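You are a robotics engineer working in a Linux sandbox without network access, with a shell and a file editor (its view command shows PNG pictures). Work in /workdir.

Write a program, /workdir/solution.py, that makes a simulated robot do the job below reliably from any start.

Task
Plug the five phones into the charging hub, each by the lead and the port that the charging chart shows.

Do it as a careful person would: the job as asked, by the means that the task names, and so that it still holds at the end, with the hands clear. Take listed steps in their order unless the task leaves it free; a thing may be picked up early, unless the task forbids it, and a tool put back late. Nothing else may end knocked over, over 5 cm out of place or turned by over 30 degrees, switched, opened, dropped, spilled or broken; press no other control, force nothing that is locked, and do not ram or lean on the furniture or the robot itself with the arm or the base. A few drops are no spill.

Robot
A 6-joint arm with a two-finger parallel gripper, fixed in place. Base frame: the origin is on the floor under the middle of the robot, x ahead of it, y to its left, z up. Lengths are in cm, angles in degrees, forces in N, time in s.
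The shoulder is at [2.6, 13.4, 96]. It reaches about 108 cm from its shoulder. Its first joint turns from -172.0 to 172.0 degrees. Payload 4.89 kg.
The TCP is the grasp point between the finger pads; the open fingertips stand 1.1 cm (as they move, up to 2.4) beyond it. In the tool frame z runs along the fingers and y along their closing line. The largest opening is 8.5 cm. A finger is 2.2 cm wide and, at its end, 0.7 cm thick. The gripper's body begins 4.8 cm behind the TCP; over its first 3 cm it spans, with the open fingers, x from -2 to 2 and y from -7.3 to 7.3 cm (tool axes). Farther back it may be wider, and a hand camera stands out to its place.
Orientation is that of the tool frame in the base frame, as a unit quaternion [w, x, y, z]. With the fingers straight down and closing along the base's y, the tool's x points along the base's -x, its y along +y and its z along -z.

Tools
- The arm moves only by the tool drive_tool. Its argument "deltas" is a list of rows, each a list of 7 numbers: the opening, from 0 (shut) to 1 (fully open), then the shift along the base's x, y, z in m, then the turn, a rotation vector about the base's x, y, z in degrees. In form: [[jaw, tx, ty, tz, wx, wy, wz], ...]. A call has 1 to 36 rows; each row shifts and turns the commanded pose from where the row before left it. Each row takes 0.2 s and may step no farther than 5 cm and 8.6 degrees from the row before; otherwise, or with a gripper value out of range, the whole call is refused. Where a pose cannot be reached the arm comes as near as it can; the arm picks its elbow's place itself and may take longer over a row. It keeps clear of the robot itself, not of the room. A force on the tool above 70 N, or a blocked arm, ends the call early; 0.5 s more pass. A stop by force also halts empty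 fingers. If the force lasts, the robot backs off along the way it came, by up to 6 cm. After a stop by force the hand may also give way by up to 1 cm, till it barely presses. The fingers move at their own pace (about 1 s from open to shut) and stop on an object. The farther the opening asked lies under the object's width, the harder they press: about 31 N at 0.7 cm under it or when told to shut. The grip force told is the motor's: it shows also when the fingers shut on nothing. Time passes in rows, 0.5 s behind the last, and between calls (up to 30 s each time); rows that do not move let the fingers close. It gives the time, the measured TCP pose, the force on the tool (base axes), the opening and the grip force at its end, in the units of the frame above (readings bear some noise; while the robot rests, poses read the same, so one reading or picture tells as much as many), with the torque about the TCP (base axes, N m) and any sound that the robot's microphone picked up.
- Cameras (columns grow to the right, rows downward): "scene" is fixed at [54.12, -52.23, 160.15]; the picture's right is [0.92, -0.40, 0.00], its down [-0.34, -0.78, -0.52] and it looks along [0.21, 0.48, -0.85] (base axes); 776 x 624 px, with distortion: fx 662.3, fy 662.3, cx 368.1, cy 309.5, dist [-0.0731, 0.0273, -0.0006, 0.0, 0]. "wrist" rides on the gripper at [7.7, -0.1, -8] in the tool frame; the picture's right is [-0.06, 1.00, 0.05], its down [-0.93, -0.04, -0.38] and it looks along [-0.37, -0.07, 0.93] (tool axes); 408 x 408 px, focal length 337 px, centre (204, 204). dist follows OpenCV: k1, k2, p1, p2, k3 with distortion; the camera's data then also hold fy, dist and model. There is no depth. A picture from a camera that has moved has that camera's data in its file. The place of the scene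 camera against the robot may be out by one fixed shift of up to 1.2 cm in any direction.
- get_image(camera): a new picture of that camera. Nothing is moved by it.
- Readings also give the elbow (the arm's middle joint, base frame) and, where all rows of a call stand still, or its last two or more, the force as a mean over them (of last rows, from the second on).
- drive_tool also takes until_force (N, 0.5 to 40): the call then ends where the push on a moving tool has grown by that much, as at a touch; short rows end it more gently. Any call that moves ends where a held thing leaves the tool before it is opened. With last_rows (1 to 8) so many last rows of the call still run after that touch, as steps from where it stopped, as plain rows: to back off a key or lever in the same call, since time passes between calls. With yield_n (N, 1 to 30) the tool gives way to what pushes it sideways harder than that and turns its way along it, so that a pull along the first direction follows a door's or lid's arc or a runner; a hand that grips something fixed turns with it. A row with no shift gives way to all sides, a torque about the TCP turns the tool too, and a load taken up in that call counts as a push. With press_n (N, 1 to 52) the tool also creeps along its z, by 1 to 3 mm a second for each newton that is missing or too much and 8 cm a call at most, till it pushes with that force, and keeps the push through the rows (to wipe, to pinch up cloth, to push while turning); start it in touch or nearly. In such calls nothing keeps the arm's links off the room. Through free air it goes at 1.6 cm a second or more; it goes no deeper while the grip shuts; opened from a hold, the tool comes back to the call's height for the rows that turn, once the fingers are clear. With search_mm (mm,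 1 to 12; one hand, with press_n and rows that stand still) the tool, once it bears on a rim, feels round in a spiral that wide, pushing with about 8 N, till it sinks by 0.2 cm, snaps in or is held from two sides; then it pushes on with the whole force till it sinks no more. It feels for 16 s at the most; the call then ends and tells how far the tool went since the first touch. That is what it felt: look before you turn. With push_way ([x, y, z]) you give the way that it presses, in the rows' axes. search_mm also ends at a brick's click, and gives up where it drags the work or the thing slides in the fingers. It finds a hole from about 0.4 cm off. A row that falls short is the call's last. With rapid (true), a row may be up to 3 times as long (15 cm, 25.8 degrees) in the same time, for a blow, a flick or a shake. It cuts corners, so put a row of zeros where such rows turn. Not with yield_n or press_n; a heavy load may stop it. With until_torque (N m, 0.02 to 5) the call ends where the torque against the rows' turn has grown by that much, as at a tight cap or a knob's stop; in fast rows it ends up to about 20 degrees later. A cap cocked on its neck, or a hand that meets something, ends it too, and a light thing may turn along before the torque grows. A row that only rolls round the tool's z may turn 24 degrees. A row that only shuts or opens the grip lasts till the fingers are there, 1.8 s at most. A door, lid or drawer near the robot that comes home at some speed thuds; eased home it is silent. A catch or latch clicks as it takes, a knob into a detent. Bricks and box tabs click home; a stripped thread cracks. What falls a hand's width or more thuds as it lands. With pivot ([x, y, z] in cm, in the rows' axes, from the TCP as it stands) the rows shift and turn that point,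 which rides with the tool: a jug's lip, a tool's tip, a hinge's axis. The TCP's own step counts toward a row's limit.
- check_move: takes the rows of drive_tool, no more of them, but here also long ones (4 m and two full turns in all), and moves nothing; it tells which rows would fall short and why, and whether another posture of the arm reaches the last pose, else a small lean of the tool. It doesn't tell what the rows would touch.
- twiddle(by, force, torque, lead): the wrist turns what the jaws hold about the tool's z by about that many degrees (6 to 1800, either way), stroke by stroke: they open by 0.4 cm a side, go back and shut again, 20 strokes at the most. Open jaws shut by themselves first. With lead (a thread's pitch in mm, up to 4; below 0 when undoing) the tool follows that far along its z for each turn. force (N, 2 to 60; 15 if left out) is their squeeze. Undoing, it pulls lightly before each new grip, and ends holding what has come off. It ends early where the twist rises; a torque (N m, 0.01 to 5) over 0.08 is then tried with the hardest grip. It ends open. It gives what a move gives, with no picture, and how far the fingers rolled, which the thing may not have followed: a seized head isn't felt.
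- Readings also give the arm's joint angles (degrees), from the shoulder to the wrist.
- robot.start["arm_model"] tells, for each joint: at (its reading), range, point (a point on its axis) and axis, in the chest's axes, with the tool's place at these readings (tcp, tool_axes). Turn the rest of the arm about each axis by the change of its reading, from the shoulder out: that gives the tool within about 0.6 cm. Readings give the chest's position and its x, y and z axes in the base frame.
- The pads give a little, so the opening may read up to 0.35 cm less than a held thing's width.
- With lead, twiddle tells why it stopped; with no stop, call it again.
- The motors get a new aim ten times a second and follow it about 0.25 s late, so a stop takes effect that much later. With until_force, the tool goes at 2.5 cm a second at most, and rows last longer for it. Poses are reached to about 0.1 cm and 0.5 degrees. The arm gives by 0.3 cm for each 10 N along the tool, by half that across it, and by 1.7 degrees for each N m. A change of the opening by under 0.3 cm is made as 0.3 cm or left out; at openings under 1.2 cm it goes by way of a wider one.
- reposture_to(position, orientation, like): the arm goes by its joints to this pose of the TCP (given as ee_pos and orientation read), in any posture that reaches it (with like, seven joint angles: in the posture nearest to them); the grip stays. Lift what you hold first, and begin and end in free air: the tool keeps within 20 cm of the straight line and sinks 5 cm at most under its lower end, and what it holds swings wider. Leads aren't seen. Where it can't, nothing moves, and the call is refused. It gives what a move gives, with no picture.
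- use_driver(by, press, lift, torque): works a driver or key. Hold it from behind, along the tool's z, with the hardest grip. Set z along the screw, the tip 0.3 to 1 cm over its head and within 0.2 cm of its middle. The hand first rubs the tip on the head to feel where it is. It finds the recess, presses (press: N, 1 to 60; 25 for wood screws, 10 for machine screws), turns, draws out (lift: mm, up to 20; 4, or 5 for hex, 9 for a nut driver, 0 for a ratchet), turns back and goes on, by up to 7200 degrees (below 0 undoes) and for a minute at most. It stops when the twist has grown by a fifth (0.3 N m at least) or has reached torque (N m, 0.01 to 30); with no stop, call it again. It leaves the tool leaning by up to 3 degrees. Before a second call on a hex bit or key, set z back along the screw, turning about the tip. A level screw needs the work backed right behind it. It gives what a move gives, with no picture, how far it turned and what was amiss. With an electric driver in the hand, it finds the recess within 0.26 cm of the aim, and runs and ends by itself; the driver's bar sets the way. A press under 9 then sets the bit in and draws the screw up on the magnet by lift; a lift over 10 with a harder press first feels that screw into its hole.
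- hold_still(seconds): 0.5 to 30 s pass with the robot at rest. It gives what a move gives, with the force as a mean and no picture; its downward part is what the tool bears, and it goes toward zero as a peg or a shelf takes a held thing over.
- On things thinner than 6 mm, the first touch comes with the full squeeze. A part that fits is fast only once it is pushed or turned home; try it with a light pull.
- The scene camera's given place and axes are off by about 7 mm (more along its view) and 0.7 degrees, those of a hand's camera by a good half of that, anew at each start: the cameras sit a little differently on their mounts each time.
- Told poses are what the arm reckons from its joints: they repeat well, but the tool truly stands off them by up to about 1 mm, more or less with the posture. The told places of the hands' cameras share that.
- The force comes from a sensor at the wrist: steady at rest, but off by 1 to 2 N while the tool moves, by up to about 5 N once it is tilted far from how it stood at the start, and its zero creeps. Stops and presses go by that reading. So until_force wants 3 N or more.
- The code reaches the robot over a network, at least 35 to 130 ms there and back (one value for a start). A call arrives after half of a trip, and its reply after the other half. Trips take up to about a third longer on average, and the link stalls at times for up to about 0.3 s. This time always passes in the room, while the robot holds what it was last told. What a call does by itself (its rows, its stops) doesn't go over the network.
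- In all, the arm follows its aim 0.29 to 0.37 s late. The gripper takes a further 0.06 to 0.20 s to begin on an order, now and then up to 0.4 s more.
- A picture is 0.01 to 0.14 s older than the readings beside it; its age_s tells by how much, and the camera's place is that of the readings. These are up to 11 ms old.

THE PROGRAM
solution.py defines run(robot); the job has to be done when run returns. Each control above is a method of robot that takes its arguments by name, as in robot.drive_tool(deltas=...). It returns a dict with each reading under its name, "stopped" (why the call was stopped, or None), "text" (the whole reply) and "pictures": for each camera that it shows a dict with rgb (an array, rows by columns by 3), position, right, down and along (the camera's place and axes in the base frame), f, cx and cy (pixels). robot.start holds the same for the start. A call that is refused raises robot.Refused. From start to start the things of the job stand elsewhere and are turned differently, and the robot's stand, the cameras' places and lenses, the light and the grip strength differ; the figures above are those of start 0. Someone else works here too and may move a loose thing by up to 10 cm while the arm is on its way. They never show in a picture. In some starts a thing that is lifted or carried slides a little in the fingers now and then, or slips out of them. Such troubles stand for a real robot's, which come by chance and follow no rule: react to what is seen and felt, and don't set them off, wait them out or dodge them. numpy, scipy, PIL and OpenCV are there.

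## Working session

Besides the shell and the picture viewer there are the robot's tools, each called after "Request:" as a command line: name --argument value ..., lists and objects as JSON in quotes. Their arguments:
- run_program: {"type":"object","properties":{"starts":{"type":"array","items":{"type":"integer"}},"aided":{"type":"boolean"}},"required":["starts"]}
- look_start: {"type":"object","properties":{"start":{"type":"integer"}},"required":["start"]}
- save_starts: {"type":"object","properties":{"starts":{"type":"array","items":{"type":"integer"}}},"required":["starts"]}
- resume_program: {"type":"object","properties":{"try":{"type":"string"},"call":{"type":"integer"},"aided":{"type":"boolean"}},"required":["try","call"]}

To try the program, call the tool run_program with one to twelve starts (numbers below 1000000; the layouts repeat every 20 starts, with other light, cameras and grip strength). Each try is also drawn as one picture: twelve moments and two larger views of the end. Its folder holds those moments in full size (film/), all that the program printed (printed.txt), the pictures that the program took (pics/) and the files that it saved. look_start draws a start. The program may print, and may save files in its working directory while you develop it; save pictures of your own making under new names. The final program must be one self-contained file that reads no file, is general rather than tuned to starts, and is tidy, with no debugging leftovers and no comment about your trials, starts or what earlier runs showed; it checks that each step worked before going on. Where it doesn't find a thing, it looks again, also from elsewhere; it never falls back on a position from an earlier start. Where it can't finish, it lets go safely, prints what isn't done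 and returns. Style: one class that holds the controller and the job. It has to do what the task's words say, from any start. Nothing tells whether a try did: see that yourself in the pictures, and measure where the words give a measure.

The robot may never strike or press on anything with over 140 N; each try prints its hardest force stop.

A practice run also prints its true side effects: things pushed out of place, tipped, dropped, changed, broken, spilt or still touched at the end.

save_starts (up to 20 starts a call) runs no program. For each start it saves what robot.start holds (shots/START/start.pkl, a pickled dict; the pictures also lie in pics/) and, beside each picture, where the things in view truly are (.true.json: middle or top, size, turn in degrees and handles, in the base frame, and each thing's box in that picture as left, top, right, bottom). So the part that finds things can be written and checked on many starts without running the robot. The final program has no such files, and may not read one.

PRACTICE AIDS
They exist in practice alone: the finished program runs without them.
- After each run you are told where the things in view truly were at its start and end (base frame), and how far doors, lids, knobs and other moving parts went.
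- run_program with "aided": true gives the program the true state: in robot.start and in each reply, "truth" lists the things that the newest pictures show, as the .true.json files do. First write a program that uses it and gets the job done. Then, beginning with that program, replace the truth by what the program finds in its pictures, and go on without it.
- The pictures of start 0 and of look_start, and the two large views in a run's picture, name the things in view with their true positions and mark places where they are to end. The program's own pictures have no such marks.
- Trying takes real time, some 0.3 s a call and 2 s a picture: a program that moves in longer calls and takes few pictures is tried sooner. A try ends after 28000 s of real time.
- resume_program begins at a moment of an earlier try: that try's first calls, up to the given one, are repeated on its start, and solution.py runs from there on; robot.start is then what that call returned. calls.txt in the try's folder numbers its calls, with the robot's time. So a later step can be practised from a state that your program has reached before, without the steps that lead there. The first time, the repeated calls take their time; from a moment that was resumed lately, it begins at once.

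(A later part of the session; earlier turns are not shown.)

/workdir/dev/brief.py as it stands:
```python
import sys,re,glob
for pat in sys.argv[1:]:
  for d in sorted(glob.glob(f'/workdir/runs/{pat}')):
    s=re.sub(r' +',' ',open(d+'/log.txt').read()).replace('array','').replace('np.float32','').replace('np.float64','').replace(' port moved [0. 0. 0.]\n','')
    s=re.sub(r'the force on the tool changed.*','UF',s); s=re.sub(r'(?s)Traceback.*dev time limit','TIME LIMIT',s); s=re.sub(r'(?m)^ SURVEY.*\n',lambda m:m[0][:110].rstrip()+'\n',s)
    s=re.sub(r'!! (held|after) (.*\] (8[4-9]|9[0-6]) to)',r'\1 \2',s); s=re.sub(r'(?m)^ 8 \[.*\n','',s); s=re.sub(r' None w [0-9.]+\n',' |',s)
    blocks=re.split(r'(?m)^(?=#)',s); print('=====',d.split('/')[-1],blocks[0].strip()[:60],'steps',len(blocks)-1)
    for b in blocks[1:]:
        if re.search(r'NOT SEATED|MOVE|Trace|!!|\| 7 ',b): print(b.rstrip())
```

Request:
run_program --starts '[4003,6001,6005,6006,6009,6010,6011,6013,6016,4017,6000,6015]' --aided true

```text
start 4003: the program ran to its end; ended at 1606 s after 1143 calls; force stops 0; side effects: none; picture: runs/038_start4003/film.png
truly, at the start (base frame, cm): red lead middle [47.6, 1.3, 72.5]; wide red plug middle [60.3, 6.0, 72.8], turned -101.0 degrees; small red plug middle [59.7, -0.5, 72.7], turned -80.0 degrees; green lead middle [52.1, 19.8, 72.7]; wide green plug middle [66.7, 18.4, 72.8], turned -124.0 degrees; small green plug middle [60.6, 11.6, 72.7], turned -108.0 degrees; grey lead middle [56.5, -17.6, 72.7]; wide grey plug middle [69.4, -20.4, 72.8], turned -111.0 degrees; small grey plug middle [66.5, -25.9, 72.7], turned -117.0 degrees; black lead middle [57.8, -14.4, 72.7]; wide black plug middle [69.0, -7.0, 72.8], turned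 -69.0 degrees; small black plug middle [70.7, -13.4, 72.7], turned -72.0 degrees; orange lead middle [52.8, 24.0, 72.6]; wide orange plug middle [62.3, 32.2, 72.8], turned -24.0 degrees; small orange plug middle [63.0, 25.4, 72.7], turned -113.0 degrees; purple phone middle [80.5, -7.6, 76.8], turned -85.0 degrees
truly, at the end (base frame, cm): red lead middle [59.1, 1.3, 74.0]; wide red plug middle [69.8, 12.6, 76.5], turned -85.0 degrees; small red plug middle [71.3, -8.2, 76.8], turned -87.0 degrees; green lead middle [58.6, 18.6, 75.8]; wide green plug middle [70.1, 9.1, 76.5], turned -86.0 degrees; small green plug middle [68.4, 28.6, 76.8], turned 95.0 degrees; grey lead middle [58.6, -12.2, 75.0]; wide grey plug middle [70.3, 5.5, 76.6], turned -81.0 degrees; small grey plug middle [61.0, -26.3, 72.9], turned -91.0 degrees; black lead middle [48.5, -27.3, 73.3]; wide black plug middle [46.8, -38.2, 73.3], turned -80.0 degrees; small black plug middle [56.4, -10.8, 72.7], turned 156.0 degrees; orange lead middle [59.4, -10.0, 75.0]; wide orange plug middle [70.9, -1.4, 76.5], turned -85.0 degrees; small orange plug middle [72.1, -17.3, 76.8], turned -86.0 degrees; pink phone middle [77.6, 29.3, 76.8], turned -85.0 degrees
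EXC
seated 8 steps 17

start 6001: the program ran to its end; ended at 959 s after 751 calls; force stops 0; side effects: none; picture: runs/038_start6001/film.png
truly, at the start (base frame, cm): red lead middle [52.6, -23.9, 73.2]; wide red plug middle [61.3, -16.6, 73.5], turned -59.0 degrees; small red plug middle [65.2, -17.7, 73.4], turned -56.0 degrees; green lead middle [59.2, -0.1, 73.2]; wide green plug middle [73.2, 0.3, 73.5], turned -73.0 degrees; small green plug middle [69.5, -5.1, 73.4], turned -116.0 degrees; grey lead middle [53.4, -37.0, 73.2]; wide grey plug middle [65.7, -35.3, 73.5], turned -78.0 degrees; small grey plug middle [64.8, -43.3, 73.4], turned -133.0 degrees; black lead middle [51.8, -33.6, 73.3]; wide black plug middle [60.0, -27.6, 73.5], turned -95.0 degrees; small black plug middle [64.6, -27.5, 73.4], turned -50.0 degrees; orange lead middle [49.5, 12.1, 73.2]; wide orange plug middle [64.2, 18.3, 73.5], turned -72.0 degrees; small orange plug middle [59.3, 5.4, 73.4], turned -90.0 degrees; pink phone middle [84.0, 10.0, 77.4], turned -95.0 degrees
truly, at the end (base frame, cm): red lead middle [61.5, -13.9, 74.7]; wide red plug middle [73.6, -5.0, 77.2], turned -95.0 degrees; small red plug middle [72.0, -26.2, 77.3], turned -95.0 degrees; green lead middle [64.4, -1.0, 74.8]; wide green plug middle [73.3, -8.5, 77.2], turned -94.0 degrees; small green plug middle [75.2, 10.8, 77.3], turned -95.0 degrees; grey lead middle [62.3, -26.9, 75.1]; wide grey plug middle [73.0, -12.0, 77.2], turned -94.0 degrees; small grey plug middle [70.5, -43.6, 77.4], turned -95.0 degrees; black lead middle [63.3, -5.3, 76.4]; wide black plug middle [72.7, -15.5, 77.2], turned -95.0 degrees; small black plug middle [74.4, 2.1, 77.4], turned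 86.0 degrees; orange lead middle [59.8, -25.7, 75.0]; wide orange plug middle [72.4, -19.0, 77.2], turned -95.0 degrees; small orange plug middle [71.2, -34.9, 77.3], turned -95.0 degrees; yellow phone middle [83.3, 1.3, 77.4], turned -95.0 degrees
seated 10 steps 10

start 6005: the program ran to its end; ended at 1212 s after 952 calls; force stops 0; side effects: none; picture: runs/038_start6005/film.png
truly, at the start (base frame, cm): red lead middle [68.1, 1.0, 73.5]; wide red plug middle [81.0, -0.6, 73.8], turned -114.0 degrees; small red plug middle [78.6, -6.1, 73.7], turned -98.0 degrees; green lead middle [71.0, 6.7, 73.7]; wide green plug middle [79.4, 10.2, 73.8], turned -100.0 degrees; small green plug middle [85.0, 11.1, 73.7], turned -67.0 degrees; grey lead middle [55.1, -21.7, 73.5]; wide grey plug middle [69.8, -21.8, 73.8], turned -125.0 degrees; small grey plug middle [62.9, -30.5, 73.7], turned -94.0 degrees; black lead middle [65.5, -14.2, 73.5]; wide black plug middle [77.4, -15.8, 73.8], turned -103.0 degrees; small black plug middle [78.1, -17.9, 73.7], turned -103.0 degrees; orange lead middle [73.7, 14.4, 73.7]; wide orange plug middle [80.4, 25.7, 73.8], turned -41.0 degrees; small orange plug middle [87.3, 18.0, 73.7], turned -66.0 degrees
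truly, at the end (base frame, cm): red lead middle [74.3, -1.8, 74.8]; wide red plug middle [86.0, 8.0, 77.5], turned -92.0 degrees; small red plug middle [85.3, -13.6, 77.4], turned -95.0 degrees; green lead middle [77.5, 16.3, 76.3]; wide green plug middle [85.8, 4.5, 77.5], turned -94.0 degrees; small green plug middle [87.4, 23.7, 77.5], turned 86.0 degrees; grey lead middle [75.3, -14.3, 75.7]; wide grey plug middle [85.6, 1.0, 77.5], turned -93.0 degrees; small grey plug middle [84.4, -30.3, 77.5], turned -93.0 degrees; black lead middle [77.0, 3.4, 75.4]; wide black plug middle [85.4, -2.5, 77.5], turned -93.0 degrees; small black plug middle [87.0, 15.3, 77.5], turned -93.0 degrees; orange lead middle [73.1, -13.0, 74.9]; wide orange plug middle [85.2, -6.0, 77.5], turned -92.0 degrees; small orange plug middle [84.9, -22.0, 77.4], turned -93.0 degrees; yellow phone middle [95.6, 14.8, 77.5], turned -93.0 degrees
seated 10 steps 14

start 6006: the program ran to its end; ended at 961 s after 798 calls; force stops 0; side effects: none; picture: runs/038_start6006/film.png
truly, at the start (base frame, cm): red lead middle [66.3, -16.0, 73.7]; wide red plug middle [77.8, -9.4, 73.9], turned -74.0 degrees; small red plug middle [79.2, -15.8, 73.8], turned -74.0 degrees; green lead middle [68.3, -4.8, 73.6]; wide green plug middle [78.0, -1.8, 73.9], turned -111.0 degrees; small green plug middle [82.8, -7.0, 73.8], turned -99.0 degrees; grey lead middle [63.6, -39.9, 73.6]; wide grey plug middle [77.4, -36.1, 73.9], turned -102.0 degrees; small grey plug middle [74.0, -48.6, 73.8], turned -87.0 degrees; black lead middle [58.1, -23.6, 73.7]; wide black plug middle [71.0, -22.1, 73.9], turned -98.0 degrees; small black plug middle [70.4, -28.5, 73.8], turned -98.0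 degrees; orange lead middle [66.9, 13.8, 73.6]; wide orange plug middle [77.1, 20.2, 73.9], turned -92.0 degrees; small orange plug middle [80.8, 11.7, 73.8], turned -100.0 degrees
truly, at the end (base frame, cm): red lead middle [73.7, -14.5, 75.0]; wide red plug middle [85.8, -4.4, 77.6], turned -92.0 degrees; small red plug middle [84.5, -25.9, 77.6], turned -97.0 degrees; green lead middle [77.0, 3.1, 76.4]; wide green plug middle [85.5, -7.8, 77.6], turned -95.0 degrees; small green plug middle [87.9, 11.2, 77.6], turned 85.0 degrees; grey lead middle [74.7, -25.6, 75.4]; wide grey plug middle [85.2, -11.3, 77.6], turned -95.0 degrees; small grey plug middle [83.0, -42.6, 77.6], turned -96.0 degrees; black lead middle [75.4, -6.0, 75.0]; wide black plug middle [84.9, -14.8, 77.6], turned -95.0 degrees; small black plug middle [87.2, 2.9, 77.6], turned -95.0 degrees; orange lead middle [72.3, -24.8, 75.3]; wide orange plug middle [84.6, -18.2, 77.6], turned -95.0 degrees; small orange plug middle [83.7, -34.2, 77.6], turned -95.0 degrees; yellow phone middle [95.7, 2.2, 77.6], turned -95.0 degrees
seated 10 steps 10

start 6009: the program ran to its end; ended at 1025 s after 855 calls; force stops 0; side effects: none; picture: runs/038_start6009/film.png
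truly, at the start (base frame, cm): red lead middle [53.5, -15.5, 73.3]; wide red plug middle [61.7, -5.1, 73.4], turned -53.0 degrees; small red plug middle [65.5, -10.4, 73.4], turned -53.0 degrees; green lead middle [45.7, 6.5, 73.2]; wide green plug middle [56.7, 7.5, 73.4], turned -143.0 degrees; small green plug middle [57.3, -3.1, 73.4], turned -117.0 degrees; grey lead middle [59.3, -27.7, 73.2]; wide grey plug middle [72.5, -33.8, 73.4], turned -135.0 degrees; small grey plug middle [66.6, -36.1, 73.4], turned -118.0 degrees; black lead middle [51.5, -18.6, 73.5]; wide black plug middle [63.1, -17.4, 73.5], turned -96.0 degrees; small black plug middle [64.7, -23.6, 73.4], turned -108.0 degrees; orange lead middle [52.6, 18.0, 73.2]; wide orange plug middle [66.0, 20.3, 73.4], turned -57.0 degrees; small orange plug middle [62.5, 10.6, 73.4], turned -96.0 degrees; pink phone middle [81.8, 17.0, 77.3], turned -88.0 degrees
truly, at the end (base frame, cm): red lead middle [62.4, -10.3, 74.6]; wide red plug middle [73.3, 0.8, 77.2], turned -87.0 degrees; small red plug middle [74.4, -20.5, 77.3], turned -88.0 degrees; green lead middle [62.8, 6.5, 76.3]; wide green plug middle [73.5, -2.7, 77.2], turned -88.0 degrees; small green plug middle [72.9, 16.7, 77.3], turned 93.0 degrees; grey lead middle [64.9, -22.7, 75.2]; wide grey plug middle [73.6, -6.2, 77.2], turned -88.0 degrees; small grey plug middle [75.2, -37.9, 77.3], turned -88.0 degrees; black lead middle [63.0, 0.1, 76.4]; wide black plug middle [73.7, -9.7, 77.1], turned -88.0 degrees; small black plug middle [73.3, 8.0, 77.3], turned 93.0 degrees; orange lead middle [62.4, -20.9, 74.7]; wide orange plug middle [73.9, -13.2, 77.2], turned -87.0 degrees; small orange plug middle [74.8, -29.1, 77.3],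 turned -88.0 degrees; yellow phone middle [82.2, 8.3, 77.3], turned -88.0 degrees
seated 10 steps 12

start 6010: the program ran to its end; ended at 944 s after 787 calls; force stops 3, the hardest at 116 N; side effects: none; picture: runs/038_start6010/film.png
truly, at the start (base frame, cm): red lead middle [60.7, -15.0, 74.2]; wide red plug middle [73.0, -17.1, 74.4], turned -81.0 degrees; small red plug middle [71.4, -21.6, 74.3], turned -94.0 degrees; green lead middle [60.7, 10.4, 74.1]; wide green plug middle [68.4, 23.1, 74.4], turned -77.0 degrees; small green plug middle [68.7, 12.1, 74.3], turned -106.0 degrees; grey lead middle [55.8, -34.7, 74.1]; wide grey plug middle [66.1, -28.2, 74.4], turned -67.0 degrees; small grey plug middle [69.4, -33.4, 74.3], turned -77.0 degrees; black lead middle [51.7, -18.6, 74.1]; wide black plug middle [59.7, -14.2, 74.4], turned -100.0 degrees; small black plug middle [67.9, -22.7, 74.3], turned -94.0 degrees; orange lead middle [43.1, 17.2, 74.0]; wide orange plug middle [57.4, 21.6, 74.4], turned -77.0 degrees; small orange plug middle [50.3, 8.8, 74.3], turned -172.0 degrees
truly, at the end (base frame, cm): red lead middle [62.0, -3.8, 75.5]; wide red plug middle [72.4, 4.7, 78.1], turned -89.0 degrees; small red plug middle [73.0, -16.9, 78.1], turned -90.0 degrees; green lead middle [61.4, 11.2, 75.8]; wide green plug middle [72.4, 1.2, 78.1], turned -90.0 degrees; small green plug middle [72.8, 20.4, 78.1], turned 90.0 degrees; grey lead middle [63.2, -18.0, 75.8]; wide grey plug middle [72.4, -2.3, 78.1], turned -89.0 degrees; small grey plug middle [73.1, -33.7, 78.1], turned -90.0 degrees; black lead middle [62.9, 5.9, 77.2]; wide black plug middle [72.4, -5.7, 78.1], turned -91.0 degrees; small black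 plug middle [72.9, 12.0, 78.1], turned 90.0 degrees; orange lead middle [60.8, -18.2, 75.6]; wide orange plug middle [72.4, -9.3, 78.1], turned -90.0 degrees; small orange plug middle [73.1, -25.3, 78.1], turned -90.0 degrees; purple phone middle [81.7, -16.8, 78.1], turned -90.0 degrees
seated 10 steps 11

start 6011: the program ran to its end; ended at 1025 s after 843 calls; force stops 0; side effects: none; picture: runs/038_start6011/film.png
truly, at the start (base frame, cm): red lead middle [65.6, -8.6, 73.5]; wide red plug middle [77.1, -1.9, 73.6], turned -76.0 degrees; small red plug middle [78.6, -8.4, 73.5], turned -74.0 degrees; green lead middle [64.3, 22.6, 73.3]; wide green plug middle [78.3, 20.6, 73.6], turned -97.0 degrees; small green plug middle [74.1, 16.6, 73.5], turned -100.0 degrees; grey lead middle [69.6, -36.3, 73.3]; wide grey plug middle [78.7, -28.0, 73.6], turned -110.0 degrees; small grey plug middle [84.4, -40.2, 73.5], turned -80.0 degrees; black lead middle [61.0, -9.1, 73.5]; wide black plug middle [72.9, -14.9, 73.7], turned -130.0 degrees; small black plug middle [68.4, -19.8, 73.5], turned -128.0 degrees; orange lead middle [71.0, 37.9, 73.3]; wide orange plug middle [84.1, 31.3, 73.6], turned -165.0 degrees; small orange plug middle [73.6, 26.6, 73.5], turned -169.0 degrees; charger middle [67.2, -55.5, 74.0], turned -106.0 degrees
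truly, at the end (base frame, cm): red lead middle [71.6, -4.2, 74.7]; wide red plug middle [82.9, 6.5, 77.3], turned -89.0 degrees; small red plug middle [83.1, -14.5, 77.6], turned -89.0 degrees; green lead middle [72.2, 13.3, 76.5]; wide green plug middle [83.0, 3.0, 77.3], turned -89.0 degrees; small green plug middle [82.6, 22.5, 77.7], turned 91.0 degrees; grey lead middle [73.7, -16.6, 75.1]; wide grey plug middle [83.0, -0.6, 77.3], turned -89.0 degrees; small grey plug middle [83.3, -32.6, 77.6], turned -90.0 degrees; black lead middle [74.2, 0.7, 75.0]; wide black plug middle [83.1, -4.1, 77.3], turned -89.0 degrees; small black plug middle [82.7, 13.4, 77.7], turned -89.0 degrees; orange lead middle [71.4, -17.8, 74.9]; wide orange plug middle [83.1, -7.5, 77.3], turned -89.0 degrees; small orange plug middle [83.2, -23.5, 77.6], turned -90.0 degrees; purple phone middle [92.4, -14.3, 77.6], turned -89.0 degrees
seated 10 steps 12

start 6013: the program ran to its end; ended at 950 s after 753 calls; force stops 0; side effects: none; picture: runs/038_start6013/film.png
truly, at the start (base frame, cm): red lead middle [62.5, 9.2, 73.3]; wide red plug middle [74.8, 9.7, 73.6], turned -100.0 degrees; small red plug middle [73.8, 0.0, 73.5], turned -133.0 degrees; green lead middle [60.4, 31.1, 73.3]; wide green plug middle [73.2, 27.5, 73.6], turned -120.0 degrees; small green plug middle [69.8, 21.9, 73.5], turned -120.0 degrees; grey lead middle [58.8, -22.4, 73.3]; wide grey plug middle [70.8, -15.9, 73.6], turned -122.0 degrees; small grey plug middle [70.6, -32.7, 73.5], turned -101.0 degrees; black lead middle [45.5, -1.4, 73.3]; wide black plug middle [55.0, -0.4, 73.6], turned -129.0 degrees; small black plug middle [57.4, 2.1, 73.5], turned -127.0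 degrees; orange lead middle [51.9, 36.4, 73.3]; wide orange plug middle [65.2, 38.3, 73.6], turned -125.0 degrees; small orange plug middle [59.6, 23.2, 73.5], turned -148.0 degrees; yellow phone middle [84.5, 22.0, 77.6], turned -88.0 degrees
truly, at the end (base frame, cm): red lead middle [64.3, 4.3, 74.7]; wide red plug middle [75.6, 14.8, 77.3], turned -88.0 degrees; small red plug middle [75.9, -6.1, 77.6], turned -88.0 degrees; green lead middle [65.3, 21.3, 76.5]; wide green plug middle [75.7, 11.3, 77.3], turned -89.0 degrees; small green plug middle [74.9, 30.8, 77.7], turned 92.0 degrees; grey lead middle [66.7, -8.5, 75.3]; wide grey plug middle [75.8, 7.8, 77.3], turned -88.0 degrees; small grey plug middle [76.5, -24.4, 77.6], turned -89.0 degrees; black lead middle [69.0, 10.6, 75.4]; wide black plug middle [75.9, 4.3, 77.3], turned 92.0 degrees; small black plug middle [75.2, 21.7, 77.6], turned -88.0 degrees; orange lead middle [64.1, -8.2, 75.1]; wide orange plug middle [76.0, 0.8, 77.3], turned -88.0 degrees; small orange plug middle [76.2, -15.2, 77.6], turned -88.0 degrees; purple phone middle [85.3, -5.8, 77.6], turned -88.0 degrees
seated 10 steps 10

start 6016: the program ran to its end; ended at 969 s after 762 calls; force stops 0; side effects: none; picture: runs/038_start6016/film.png
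truly, at the start (base frame, cm): red lead middle [51.4, -22.2, 73.4]; wide red plug middle [63.5, -15.7, 73.6], turned -53.0 degrees; small red plug middle [61.2, -19.1, 73.6], turned -60.0 degrees; green lead middle [53.7, -7.7, 73.3]; wide green plug middle [62.6, -2.4, 73.6], turned -70.0 degrees; small green plug middle [69.3, -8.9, 73.5], turned -86.0 degrees; grey lead middle [53.0, -36.9, 73.3]; wide grey plug middle [65.8, -32.3, 73.6], turned -119.0 degrees; small grey plug middle [64.7, -42.4, 73.5], turned -77.0 degrees; black lead middle [46.7, -33.0, 73.4]; wide black plug middle [57.8, -25.9, 73.6], turned -85.0 degrees; small black plug middle [60.6, -38.4, 73.5], turned -96.0 degrees; orange lead middle [52.5, 15.9, 73.3]; wide orange plug middle [67.3, 10.7, 73.6], turned -133.0 degrees; small orange plug middle [58.0, 7.9, 73.5], turned -100.0 degrees
truly, at the end (base frame, cm): red lead middle [59.3, -15.7, 74.7]; wide red plug middle [70.9, -5.2, 77.3], turned -90.0 degrees; small red plug middle [70.4, -26.0, 77.7], turned -91.0 degrees; green lead middle [60.8, 1.7, 76.5]; wide green plug middle [70.9, -8.7, 77.4], turned -91.0 degrees; small green plug middle [70.7, 10.9, 77.7], turned 90.0 degrees; grey lead middle [61.1, -28.2, 75.6]; wide grey plug middle [70.8, -12.2, 77.3], turned -90.0 degrees; small grey plug middle [70.3, -44.4, 77.7], turned -91.0 degrees; black lead middle [60.1, -6.2, 75.1]; wide black plug middle [70.7, -15.7, 77.3], turned -90.0 degrees; small black plug middle [70.7, 1.7, 77.7], turned -91.0 degrees; orange lead middle [58.5, -27.5, 74.9]; wide orange plug middle [70.8, -19.2, 77.3], turned -90.0 degrees; small orange plug middle [70.4, -35.2, 77.7], turned -91.0 degrees; yellow phone middle [80.1, 1.7, 77.7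], turned -90.0 degrees
seated 10 steps 11

start 4017: the program ran to its end; ended at 1136 s after 975 calls; force stops 0; side effects: none; picture: runs/038_start4017/film.png
truly, at the start (base frame, cm): red lead middle [66.9, -1.0, 73.9]; wide red plug middle [78.0, 1.9, 74.2], turned -121.0 degrees; small red plug middle [79.9, -4.3, 74.1], turned -69.0 degrees; green lead middle [72.5, 6.5, 74.1]; wide green plug middle [78.2, 15.4, 74.2], turned -74.0 degrees; small green plug middle [86.9, 12.1, 74.1], turned -66.0 degrees; grey lead middle [60.6, -21.9, 73.9]; wide grey plug middle [66.4, -10.4, 74.2], turned -2.0 degrees; small grey plug middle [70.2, -16.6, 74.3], turned -86.0 degrees; black lead middle [72.2, -15.5, 74.0]; wide black plug middle [82.1, -6.7, 74.2], turned -63.0 degrees; small black plug middle [85.0, -12.6, 74.1], turned -63.0 degrees; orange lead middle [70.3, 32.3, 73.9]; wide orange plug middle [80.7, 25.3, 74.2], turned -148.0 degrees; charger middle [68.7, -42.9, 74.6], turned -127.0 degrees
truly, at the end (base frame, cm): red lead middle [78.0, 4.2, 75.2]; wide red plug middle [89.0, 14.2, 77.9], turned -87.0 degrees; small red plug middle [89.6, -6.6, 78.3], turned -88.0 degrees; green lead middle [78.1, 19.4, 75.3]; wide green plug middle [89.1, 10.7, 77.9], turned -87.0 degrees; small green plug middle [87.9, 30.3, 78.2], turned -89.0 degrees; grey lead middle [81.1, -9.5, 75.5]; wide grey plug middle [89.3, 7.2, 77.9], turned -87.0 degrees; small grey plug middle [90.3, -24.9, 78.4], turned -89.0 degrees; black lead middle [79.2, 14.0, 75.6]; wide black plug middle [89.4, 3.7, 77.9], turned -87.0 degrees; small black plug middle [88.4, 21.2, 78.3], turned -89.0 degrees; orange lead middle [77.7, -8.1, 75.6];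 wide orange plug middle [89.6, 0.2, 77.9], turned -87.0 degrees; small orange plug middle [90.0, -15.8, 78.3], turned -87.0 degrees; yellow phone middle [97.8, 21.5, 78.3], turned -88.0 degrees
seated 10 steps 12

start 6000: the program ran to its end; ended at 1077 s after 920 calls; force stops 0; side effects: none; picture: runs/038_start6000/film.png
truly, at the start (base frame, cm): red lead middle [71.3, -3.7, 72.8]; wide red plug middle [86.7, -1.5, 73.0], turned -112.0 degrees; small red plug middle [80.0, -8.6, 73.0], turned -75.0 degrees; green lead middle [74.2, 9.9, 73.0]; wide green plug middle [83.9, 13.0, 73.0], turned -100.0 degrees; small green plug middle [87.7, 12.3, 73.0], turned -60.0 degrees; grey lead middle [63.8, -34.5, 72.8]; wide grey plug middle [73.3, -29.1, 73.0], turned -95.0 degrees; small grey plug middle [78.3, -34.3, 73.0], turned -90.0 degrees; black lead middle [66.2, -17.5, 72.8]; wide black plug middle [79.9, -16.4, 73.0], turned -119.0 degrees; small black plug middle [75.6, -27.3, 73.0], turned -94.0 degrees; orange lead middle [64.8, 10.4, 72.8]; wide orange plug middle [79.1, 17.2, 73.0], turned -80.0 degrees; small orange plug middle [73.5, 11.5, 73.0], turned -70.0 degrees
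truly, at the end (base frame, cm): red lead middle [77.2, -8.4, 74.0]; wide red plug middle [88.5, 2.2, 76.8], turned -90.0 degrees; small red plug middle [88.4, -19.0, 76.9], turned -91.0 degrees; green lead middle [77.3, 9.1, 74.3]; wide green plug middle [88.5, -1.3, 76.8], turned 89.0 degrees; small green plug middle [88.9, 18.1, 76.9], turned 90.0 degrees; grey lead middle [78.9, -20.4, 74.5]; wide grey plug middle [88.4, -4.9, 76.8], turned -90.0 degrees; small grey plug middle [88.2, -36.6, 77.0], turned -91.0 degrees; black lead middle [79.0, 2.9, 74.2]; wide black plug middle [88.4, -8.3, 76.8], turned -91.0 degrees; small black plug middle [88.8, 9.3, 77.0], turned -91.0 degrees; orange lead middle [76.3, -19.6, 74.3]; wide orange plug middle [88.4, -11.8, 76.8], turned -91.0 degrees; small orange plug middle [88.3, -27.8, 76.9], turned -91.0 degrees; yellow phone middle [97.8, 9.2, 77.0], turned -91.0 degrees
seated 10 steps 14

start 6015: the program ran to its end; ended at 1002 s after 806 calls; force stops 0; side effects: none; picture: runs/038_start6015/film.png
truly, at the start (base frame, cm): red lead middle [55.4, 3.9, 72.8]; wide red plug middle [67.3, 9.9, 73.0], turned -69.0 degrees; small red plug middle [68.5, 1.7, 73.0], turned -83.0 degrees; green lead middle [52.0, 13.0, 72.8]; wide green plug middle [60.1, 21.1, 73.0], turned -73.0 degrees; small green plug middle [65.6, 17.2, 73.0], turned -51.0 degrees; grey lead middle [58.7, -24.3, 72.9]; wide grey plug middle [68.5, -23.7, 73.1], turned -60.0 degrees; small grey plug middle [71.3, -28.0, 73.0], turned -87.0 degrees; black lead middle [48.2, -6.7, 72.9]; wide black plug middle [55.9, 3.8, 73.1], turned -41.0 degrees; small black plug middle [60.7, -3.6, 73.0], turned -98.0 degrees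; orange lead middle [53.7, 40.6, 72.8]; wide orange plug middle [67.0, 34.2, 73.0], turned -102.0 degrees; small orange plug middle [60.0, 34.2, 73.0], turned -78.0 degrees; yellow phone middle [77.5, 24.4, 77.0], turned -85.0 degrees
truly, at the end (base frame, cm): red lead middle [58.7, 5.0, 74.1]; wide red plug middle [69.1, 16.5, 76.8], turned -84.0 degrees; small red plug middle [71.2, -4.6, 76.9], turned -85.0 degrees; green lead middle [58.9, 22.5, 75.9]; wide green plug middle [69.4, 13.0, 76.8], turned -85.0 degrees; small green plug middle [67.8, 32.3, 76.9], turned 95.0 degrees; grey lead middle [61.9, -6.3, 75.1]; wide grey plug middle [69.7, 9.5, 76.8], turned -84.0 degrees; small grey plug middle [72.7, -22.1, 76.9], turned -85.0 degrees; black lead middle [59.7, 10.8, 74.7]; wide black plug middle [70.0, 6.0, 76.9], turned -84.0 degrees; small black plug middle [68.6, 23.6, 77.0], turned -85.0 degrees; orange lead middle [59.2, -5.5, 74.3]; wide orange plug middle [70.3, 2.6, 76.8], turned -84.0 degrees; small orange plug middle [71.9, -13.4, 76.9], turned -85.0 degrees; yellow phone middle [77.6, 24.4, 77.0], turned -85.0 degrees
seated 10 steps 11
```

```bash
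cd /workdir && python3 dev/brief.py 038_start4003 038_start6010 | cut -c1-240
```

```text
===== 038_start4003 t 71.6 origin [71.57 5.69 76.49] yaw 4.62 sides [7, -14, 3,  steps 16
#1 t=84 call=88 red 
 11 wide red plug side 1.2 depth 11.2 yaw -8 
 fit z 0.44 [-9. -7. 3.] sup 0.83 sw -0.02 (([-0.03, -0.03, -0.06]), 2, 90) | shift -0.24 skew 0 pitch 0 open 2.50 cost 0.0 
 take wide red plug True w 1.73 F 33.7 tips 0.09 dtable 0.01
 !!SEAT roll 0 tilt -4 raised -0.00 [4.63 4.15 0.15]
 draw 68 [0.3 0.2 0.3 0.2 0.4 0.3 0.3 0.3 0.2 0.2 0.1 0.2] False
 held -85.0 [ 0.29 -0.04 -1.96] 94 to home [-1.75 -0.02 0.01]
 7 [-0.61 0. -0.02] [-1.0, -0.4, -0.6] | 22 [ 0.02 0. -0.01] [-4.2, 0.4, 0.4] snap w 1.67
 after -85.0 [ 0.35 0.01 -2.04] 93 to home [ 0.06 0.03 -0.09]
 SURVEY? 2 wide grey plug (([ 70.21, -20.71, 72.85]), (0.8)) ([69.4, -20.4, 72.8], 90, [72.3, 73.2])
 laid cost 1.2 bend 70 side -34 depth 25 off [ 5.5 -1.1 0.6] yaw 3 85 h 1.1
#2 t=194 call=158 red 
 21 small red plug side -29.0 depth 22.4 yaw -98 
 fit z 0.46 [-101. -10. 3.] sup 0.89 sw 0.02 (([-0.04, -0.15, -0.14]), 1, 85) | shift -0.31 skew 0 pitch 0 open 2.05 cost 0.0 
 take small red plug True w 1.33 F 33.5 tips 0.13 dtable 0.02
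 !!SEAT roll 0 tilt -9 raised 0.00 [4.63 9.3 0.07]
 held -86.0 [ 0.2 -0.05 -2.01] 94 to home [-1.57 -0.07 -0.07]
 7 [-0.38 0.06 -0.06] [-0.7, 0.2, -0.8] | 13 [ 0. 0.04 -0.04] [-1.2, 0.0, -0.2] snap w 1.33
 after -85.0 [ 0.16 -0.02 -1.96] 94 to home [-0.16 0.02 -0.07]
 SURVEY? 3 wide grey plug (([ 70.21, -20.71, 72.87]), (0.79)) ([69.4, -20.4, 72.8], 90, [72.3, 73.2])
#4 t=380 call=289 grey 
 41 small grey plug side -36.6 depth 20.4 yaw -82 
 fit z 0.36 [-83. 0. -8.] sup 0.92 sw -0.01 (([ 0. , -0.17, -0.03]), 0, 90) | shift -0.20 skew 0 pitch 0 open 2.05 cost 0.0 
 take small grey plug True w 1.33 F 33.8 tips 0.10 dtable 0.02
 held -85.0 [ 0.03 0.03 -2.16] 90 to home [-1.55 0.15 -0.05]
 7 [-0.79 -0.01 0.05] [0.2, 0.5, 2.1] | 7 [-0.41 0.07 0.06] [-0.2, 0.0, -0.7] | 13 [0.02 0.02 0.07] [-1.5, 0.1, -1.3] snap w 1.33
 after -85.0 [ 0.03 0.02 -2.14] 90 to home [-0.15 0.04 0.05]
 moved small black plug 5.0 90
#6 t=564 call=420 orange 
 61 small orange plug side -34.7 depth 14.4 yaw -68 
 fit z 0.59 [-71. -10. -5.] sup 0.90 sw -0.00 (([ 0. , -0.15, -0.09]), 1, 80) | shift -0.33 skew 0 pitch 0 open 2.05 cost 0.0 
 take small orange plug True w 1.33 F 33.5 tips 0.09 dtable 0.02
 !!SEAT roll 0 tilt -10 raised 0.14 [ 4.61 10.58 -0.03]
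 held -86.0 [ 0.14 -0.02 -1.91] 91 to home [-1.51 -0.06 -0.07]
 7 [-0.48 -0.03 0.02] [-0.6, -0.1, -0.8] | 13 [-0.03 0. -0. ] [-1.6, 0.2, 2.2] snap w 1.33
 after -85.0 [ 0.21 0.03 -1.85] 91 to home [-0.1 0.03 0.03]
#8 t=741 call=544 green 
 81 small green plug side 28.6 depth 17.1 yaw 68 
 fit z 0.36 [67. -2. -6.] sup 0.88 sw -0.00 (([ 0.05, 0.08, -0.03]), -180, 90) | shift -0.20 skew 0 pitch 0 open 2.05 cost 0.0 
 take small green plug True w 1.33 F 34.0 tips 0.11 dtable 0.04
 held 95.0 [ 0.07 -0.02 -2.07] 90 to home [-1.58 -0.01 0.02]
 7 [-0.73 0.03 0.01] [0.7, 0.3, 1.2] | 7 [-0.41 0.07 0.04] [-0.3, -0.5, -1.0] | 13 [0.02 0.03 0.13] [-1.2, 0.0, -1.0] snap w 1.33
 after 95.0 [ 0.12 0.04 -2.14] 90 to home [-0.07 0.07 0.12]
#9 t=818 call=607 black 
 91 wide black plug side -34.1 depth 25.2 yaw -128 
 fit z 0.21 [-130. -8. 2.] sup 0.79 sw -0.01 (([ 0.01, 0.04, -0.25]), -180, 90) | shift -0.05 skew 0 pitch 0 open 2.15 cost 1.8 
 take wide black plug True w 1.73 F 33.6 tips 0.11 dtable -0.02
 !!SEAT roll 0 tilt -4 raised -0.00 [ 4.6 4.11 -0.2 ]
 !!draw 0 [0.4 0.2 0.1 0.3 0.2 0.3 0.2 0.6 1.1 1. 3.4] False
 NOT SEATED
 !!DISTURBED small grey plug 3.2 88
#10 t=927 call=679 black 
 101 wide black plug side -34.8 depth 25.6 yaw -68 
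 fit z 1.13 [-81. -24. 6.] sup 0.81 sw -0.04 (([-0.04, -0.03, -0.05]), -177, 64) | shift -0.49 skew 0 pitch 0 open 2.50 cost 0.0 
 take wide black plug True w 1.84 F 33.8 tips 0.10 dtable 0.00
 !!SEAT roll 10 tilt -24 raised 0.68 [ 4.61 24.23 -10.01]
 !!draw 0 [0.1 0.1 0.4 0.4 0.3 0. 0.2 0.3 0.6 1.8] False
 NOT SEATED
 !!DISTURBED small grey plug 1.3 88
#11 t=1030 call=752 black 
 111 small black plug side -15.1 depth 14.2 yaw 82 
 fit z 0.34 [80. -3. -1.] sup 0.83 sw -0.01 (([-0.08, 0.09, -0.04]), 179, 90) | shift 2.47 skew 0 pitch 0 open 1.30 cost 5.1 LOOSE
 112 wide black plug side -36.0 depth 27.3 yaw -30 !!TWIN
 fit z 0.93 [-28. 6. -1.] sup 0.79 sw -0.14 (([-11.03, -21.81, 0.55]), 71, 90) | shift -0.20 skew 0 pitch 0 open 2.05 cost 0.0 
 take small black plug True w 0.92 F 33.6 tips 0.11 dtable 0.00
 !!draw 0 [0.2 0.3 0.3 0.3 0.3 0.3 0.5 0.4 0.1 1.5] False
 NOT SEATED
#12 t=1130 call=826 black 
 121 wide black plug side -36.2 depth 27.3 yaw -22 !!TWIN
 fit z 0.87 [-22. 3. 10.] sup 0.76 sw -0.12 (([-11.04, -21.99, 0.49]), 79, 90) | shift -0.20 skew 0 pitch 0 open 2.05 cost 0.0 
 take small black plug True w 0.92 F 33.4 tips 0.10 dtable 0.01
 !!draw 0 [0.4 0. 0.2 0.1 0.2 0.2 0.2 0.3 0.2 1.6] False
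 NOT SEATED
#13 t=1224 call=889 black 
 131 wide black plug side -36.9 depth 27.5 yaw -22 !!TWIN
 fit z 0.90 [-22. 3. 10.] sup 0.77 sw -0.11 (([-11.49, -22.55, 0.53]), 80, 90) | shift -0.20 skew 0 pitch 0 open 2.05 cost 0.0 
 take small black plug True w 0.88 F 34.0 tips 0.10 dtable 0.01
 !!draw 0 [0.1 0.1 0.5 0.4 0.1 0.3 0.5 0. 0.4 1.8 4.2] False
 NOT SEATED
 !!DISTURBED small grey plug 4.4 106
#14 t=1319 call=952 black 
 141 wide black plug side -38.4 depth 28.3 yaw -8 !!TWIN
 fit z 0.93 [-3. 4. 0.] sup 0.63 sw 0.03 (([-10.45, -24.14, 0.57]), 102, 90) | shift -0.20 skew 0 pitch 0 open 2.05 cost 0.0 
 take small black plug True w 0.88 F 34.1 tips 0.10 dtable -0.01
 !!draw 0 [0.1 0.2 0.3 0.3 0.5 0.2 0.3 0.2 0.6 1.4 3.9] False
 NOT SEATED
 moved small grey plug 3.3 100
#15 t=1414 call=1015 black 
 151 wide black plug side -39.7 depth 28.2 yaw 8 !!TWIN
 fit z 0.82 [6. 2. 4.] sup 0.74 sw 0.03 (([ -9.85, -25.73, 0.45]), 118, 90) | shift -0.20 skew 0 pitch 0 open 2.05 cost 0.0 
 take small black plug True w 0.88 F 34.1 tips 0.10 dtable 0.01
 !!draw 0 [0.2 0.2 0.3 0.2 0.2 0.5 0.1 0.4 0.8 1. 4.1] False
 NOT SEATED
#16 t=1509 call=1079 black 
 161 wide black plug side -40.6 depth 28.3 yaw 15 !!TWIN
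 fit z 0.89 [15. 4. 6.] sup 0.82 sw 0.08 (([ -9.89, -26.19, 0.53]), 129, 90) | shift -0.20 skew 0 pitch 0 open 2.05 cost 0.0 
 take small black plug True w 0.88 F 33.5 tips 0.10 dtable 0.01
 !!draw 0 [0.1 0.1 0.1 0.4 0. 0.1 0.3 0.3 0.5 1.5 4.1] False
 NOT SEATED
TIME LIMIT
===== 038_start6010 t 63.0 origin [73.67 -2.29 78.1 ] yaw 0.30 sides [7, -15, 4, steps 11
#1 t=74 call=88 black 
 11 wide black plug side -11.9 depth 14.5 yaw -8 
 fit z 0.38 [-10. -0. 1.] sup 0.83 sw -0.04 (([-0.04, -0.01, -0.12]), 0, 90) | shift -0.20 skew 0 pitch 0 open 2.50 cost 0.0 
 take wide black plug True w 1.68 F 34.2 tips 0.09 dtable 0.03
 draw 68 [0.5 0.3 0.2 0.5 0.2 0.7 0.2 0.7 0.4 0.4 0.4 0.5] False
 held -90.0 [ 0.25 0.01 -2.1 ] 90 to home [-1.81 0.11 0. ]
 7 [-0.99 0.05 -0.1 ] [0.3, -0.3, 0.0] | 7 [-0.62 0.04 0.13] [0.5, -0.8, -0.4] | 22 [-0.02 0.02 0.11] [-2.0, -0.3, -1.0] snap w 1.68
 after -90.0 [ 0.29 -0.01 -2.05] 88 to home [-0.01 -0. 0.1 ]
 SURVEY? 2 small grey plug (([ 70.23, -33.26, 74.48]), (1.01)) ([69.4, -33.4, 74.3], 90, [73.9, 74.7])
 laid cost 1.8 bend -120 side 30 depth 21 off [3.3 1. 0.4] yaw -149 90 h 0.8
#3 t=245 call=221 red 
 31 wide red plug side -14.6 depth 1.4 yaw 0 
 fit z 0.37 [-0. -2. -0.] sup 0.86 sw -0.00 (([-0.01, 0.03, -0.1 ]), 0, 90) | shift -1.25 skew 0 pitch 0 open 2.50 cost 1.6 
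 take wide red plug True w 1.73 F 34.9 tips 0.08 dtable -0.02
 !!BACK 2.9
 draw 68 [0.1 0.4 0.2 0.5 0.3 0.5 0.4 0.7 0.5 0.5 0.1 0.4] False
 held -90.0 [ 1.21 0.02 -2.06] 90 to home [-1.76 -0.1 0. ]
 7 [-0.51 0. -0.09] [0.4, 0.4, -1.3] | 22 [ 0.08 -0.03 -0.02] [-0.7, -0.4, -0.9] snap w 1.68
 after -90.0 [ 1.24 0.01 -2. ] 91 to home [ 0.04 -0.01 0. ]
 laid cost 1.1 bend 100 side -26 depth 20 off [5.8 0.8 0.4] yaw -6 90 h 0.8
#4 t=349 call=296 red 
 41 small red plug side -20.8 depth 22.2 yaw -90 
 fit z 0.39 [-86. -1. -7.] sup 0.93 sw -0.06 (([-0.03, -0.16, -0. ]), 0, 90) | shift -0.20 skew 0 pitch 0 open 2.05 cost 0.0 
 take small red plug True w 1.2 F 35.0 tips 0.10 dtable 0.02
 held -90.0 [ 0.13 0.02 -2.19] 90 to home [-1.48 0.1 -0.07]
 7 [-0.68 -0.05 -0.01] [1.0, 0.3, 0.1] | 7 [-0.3 -0. -0. ] [0.0, -0.2, 0.2] | 13 [ 0.08 0.05 -0. ] [-1.0, 0.2, -1.8] snap w 1.2
 after -90.0 [ 0.05 -0.05 -2.19] 91 to home [-0.08 -0. -0.07]
#6 t=521 call=431 grey 
 MOVE False 433 [70.67, 36.02, 87.61] [0.4, -5.2, -0.3] None row 19: the force on the tool passed its limit at 116 N (the rea
 MOVE False 439 [66.17, 35.76, 87.53] [1.0, -4.9, 2.1] None row 5: the force on the tool passed its limit at 80 N (the readi
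 MOVE False 442 [66.45, 35.92, 87.46] [-1.9, -4.4, 1.2] None row 3: the force on the tool passed its limit at 86 N (the readi
 61 small grey plug side 44.4 depth 7.8 yaw -8 !!UNSEEN 
 NOT SEATED
#7 t=542 call=458 grey 
 MOVE False 469 [51.21, -40.38, 86.94] [0.2, 0.0, -0.5] None 
 71 small grey plug side -32.3 depth 25.3 yaw -98 
 fit z 0.36 [-99. -1. -5.] sup 0.62 sw -0.09 (([-0.06, -0.15, -0.03]), 0, 90) | shift -0.20 skew 0 pitch 0 open 2.05 cost 0.0 
 take small grey plug True w 1.2 F 35.0 tips 0.11 dtable 0.03
 held -90.0 [ 0.03 0.05 -2.21] 90 to home [-1.44 0.1 -0.11]
 7 [-0.25 0.01 0.01] [1.0, 0.2, -1.2] | 13 [ 0.16 -0.02 0.02] [-1.2, 0.1, -0.3] snap w 1.2
 after -90.0 [-0.01 0.02 -2.16] 90 to home [-0.04 -0.01 -0.01]
```

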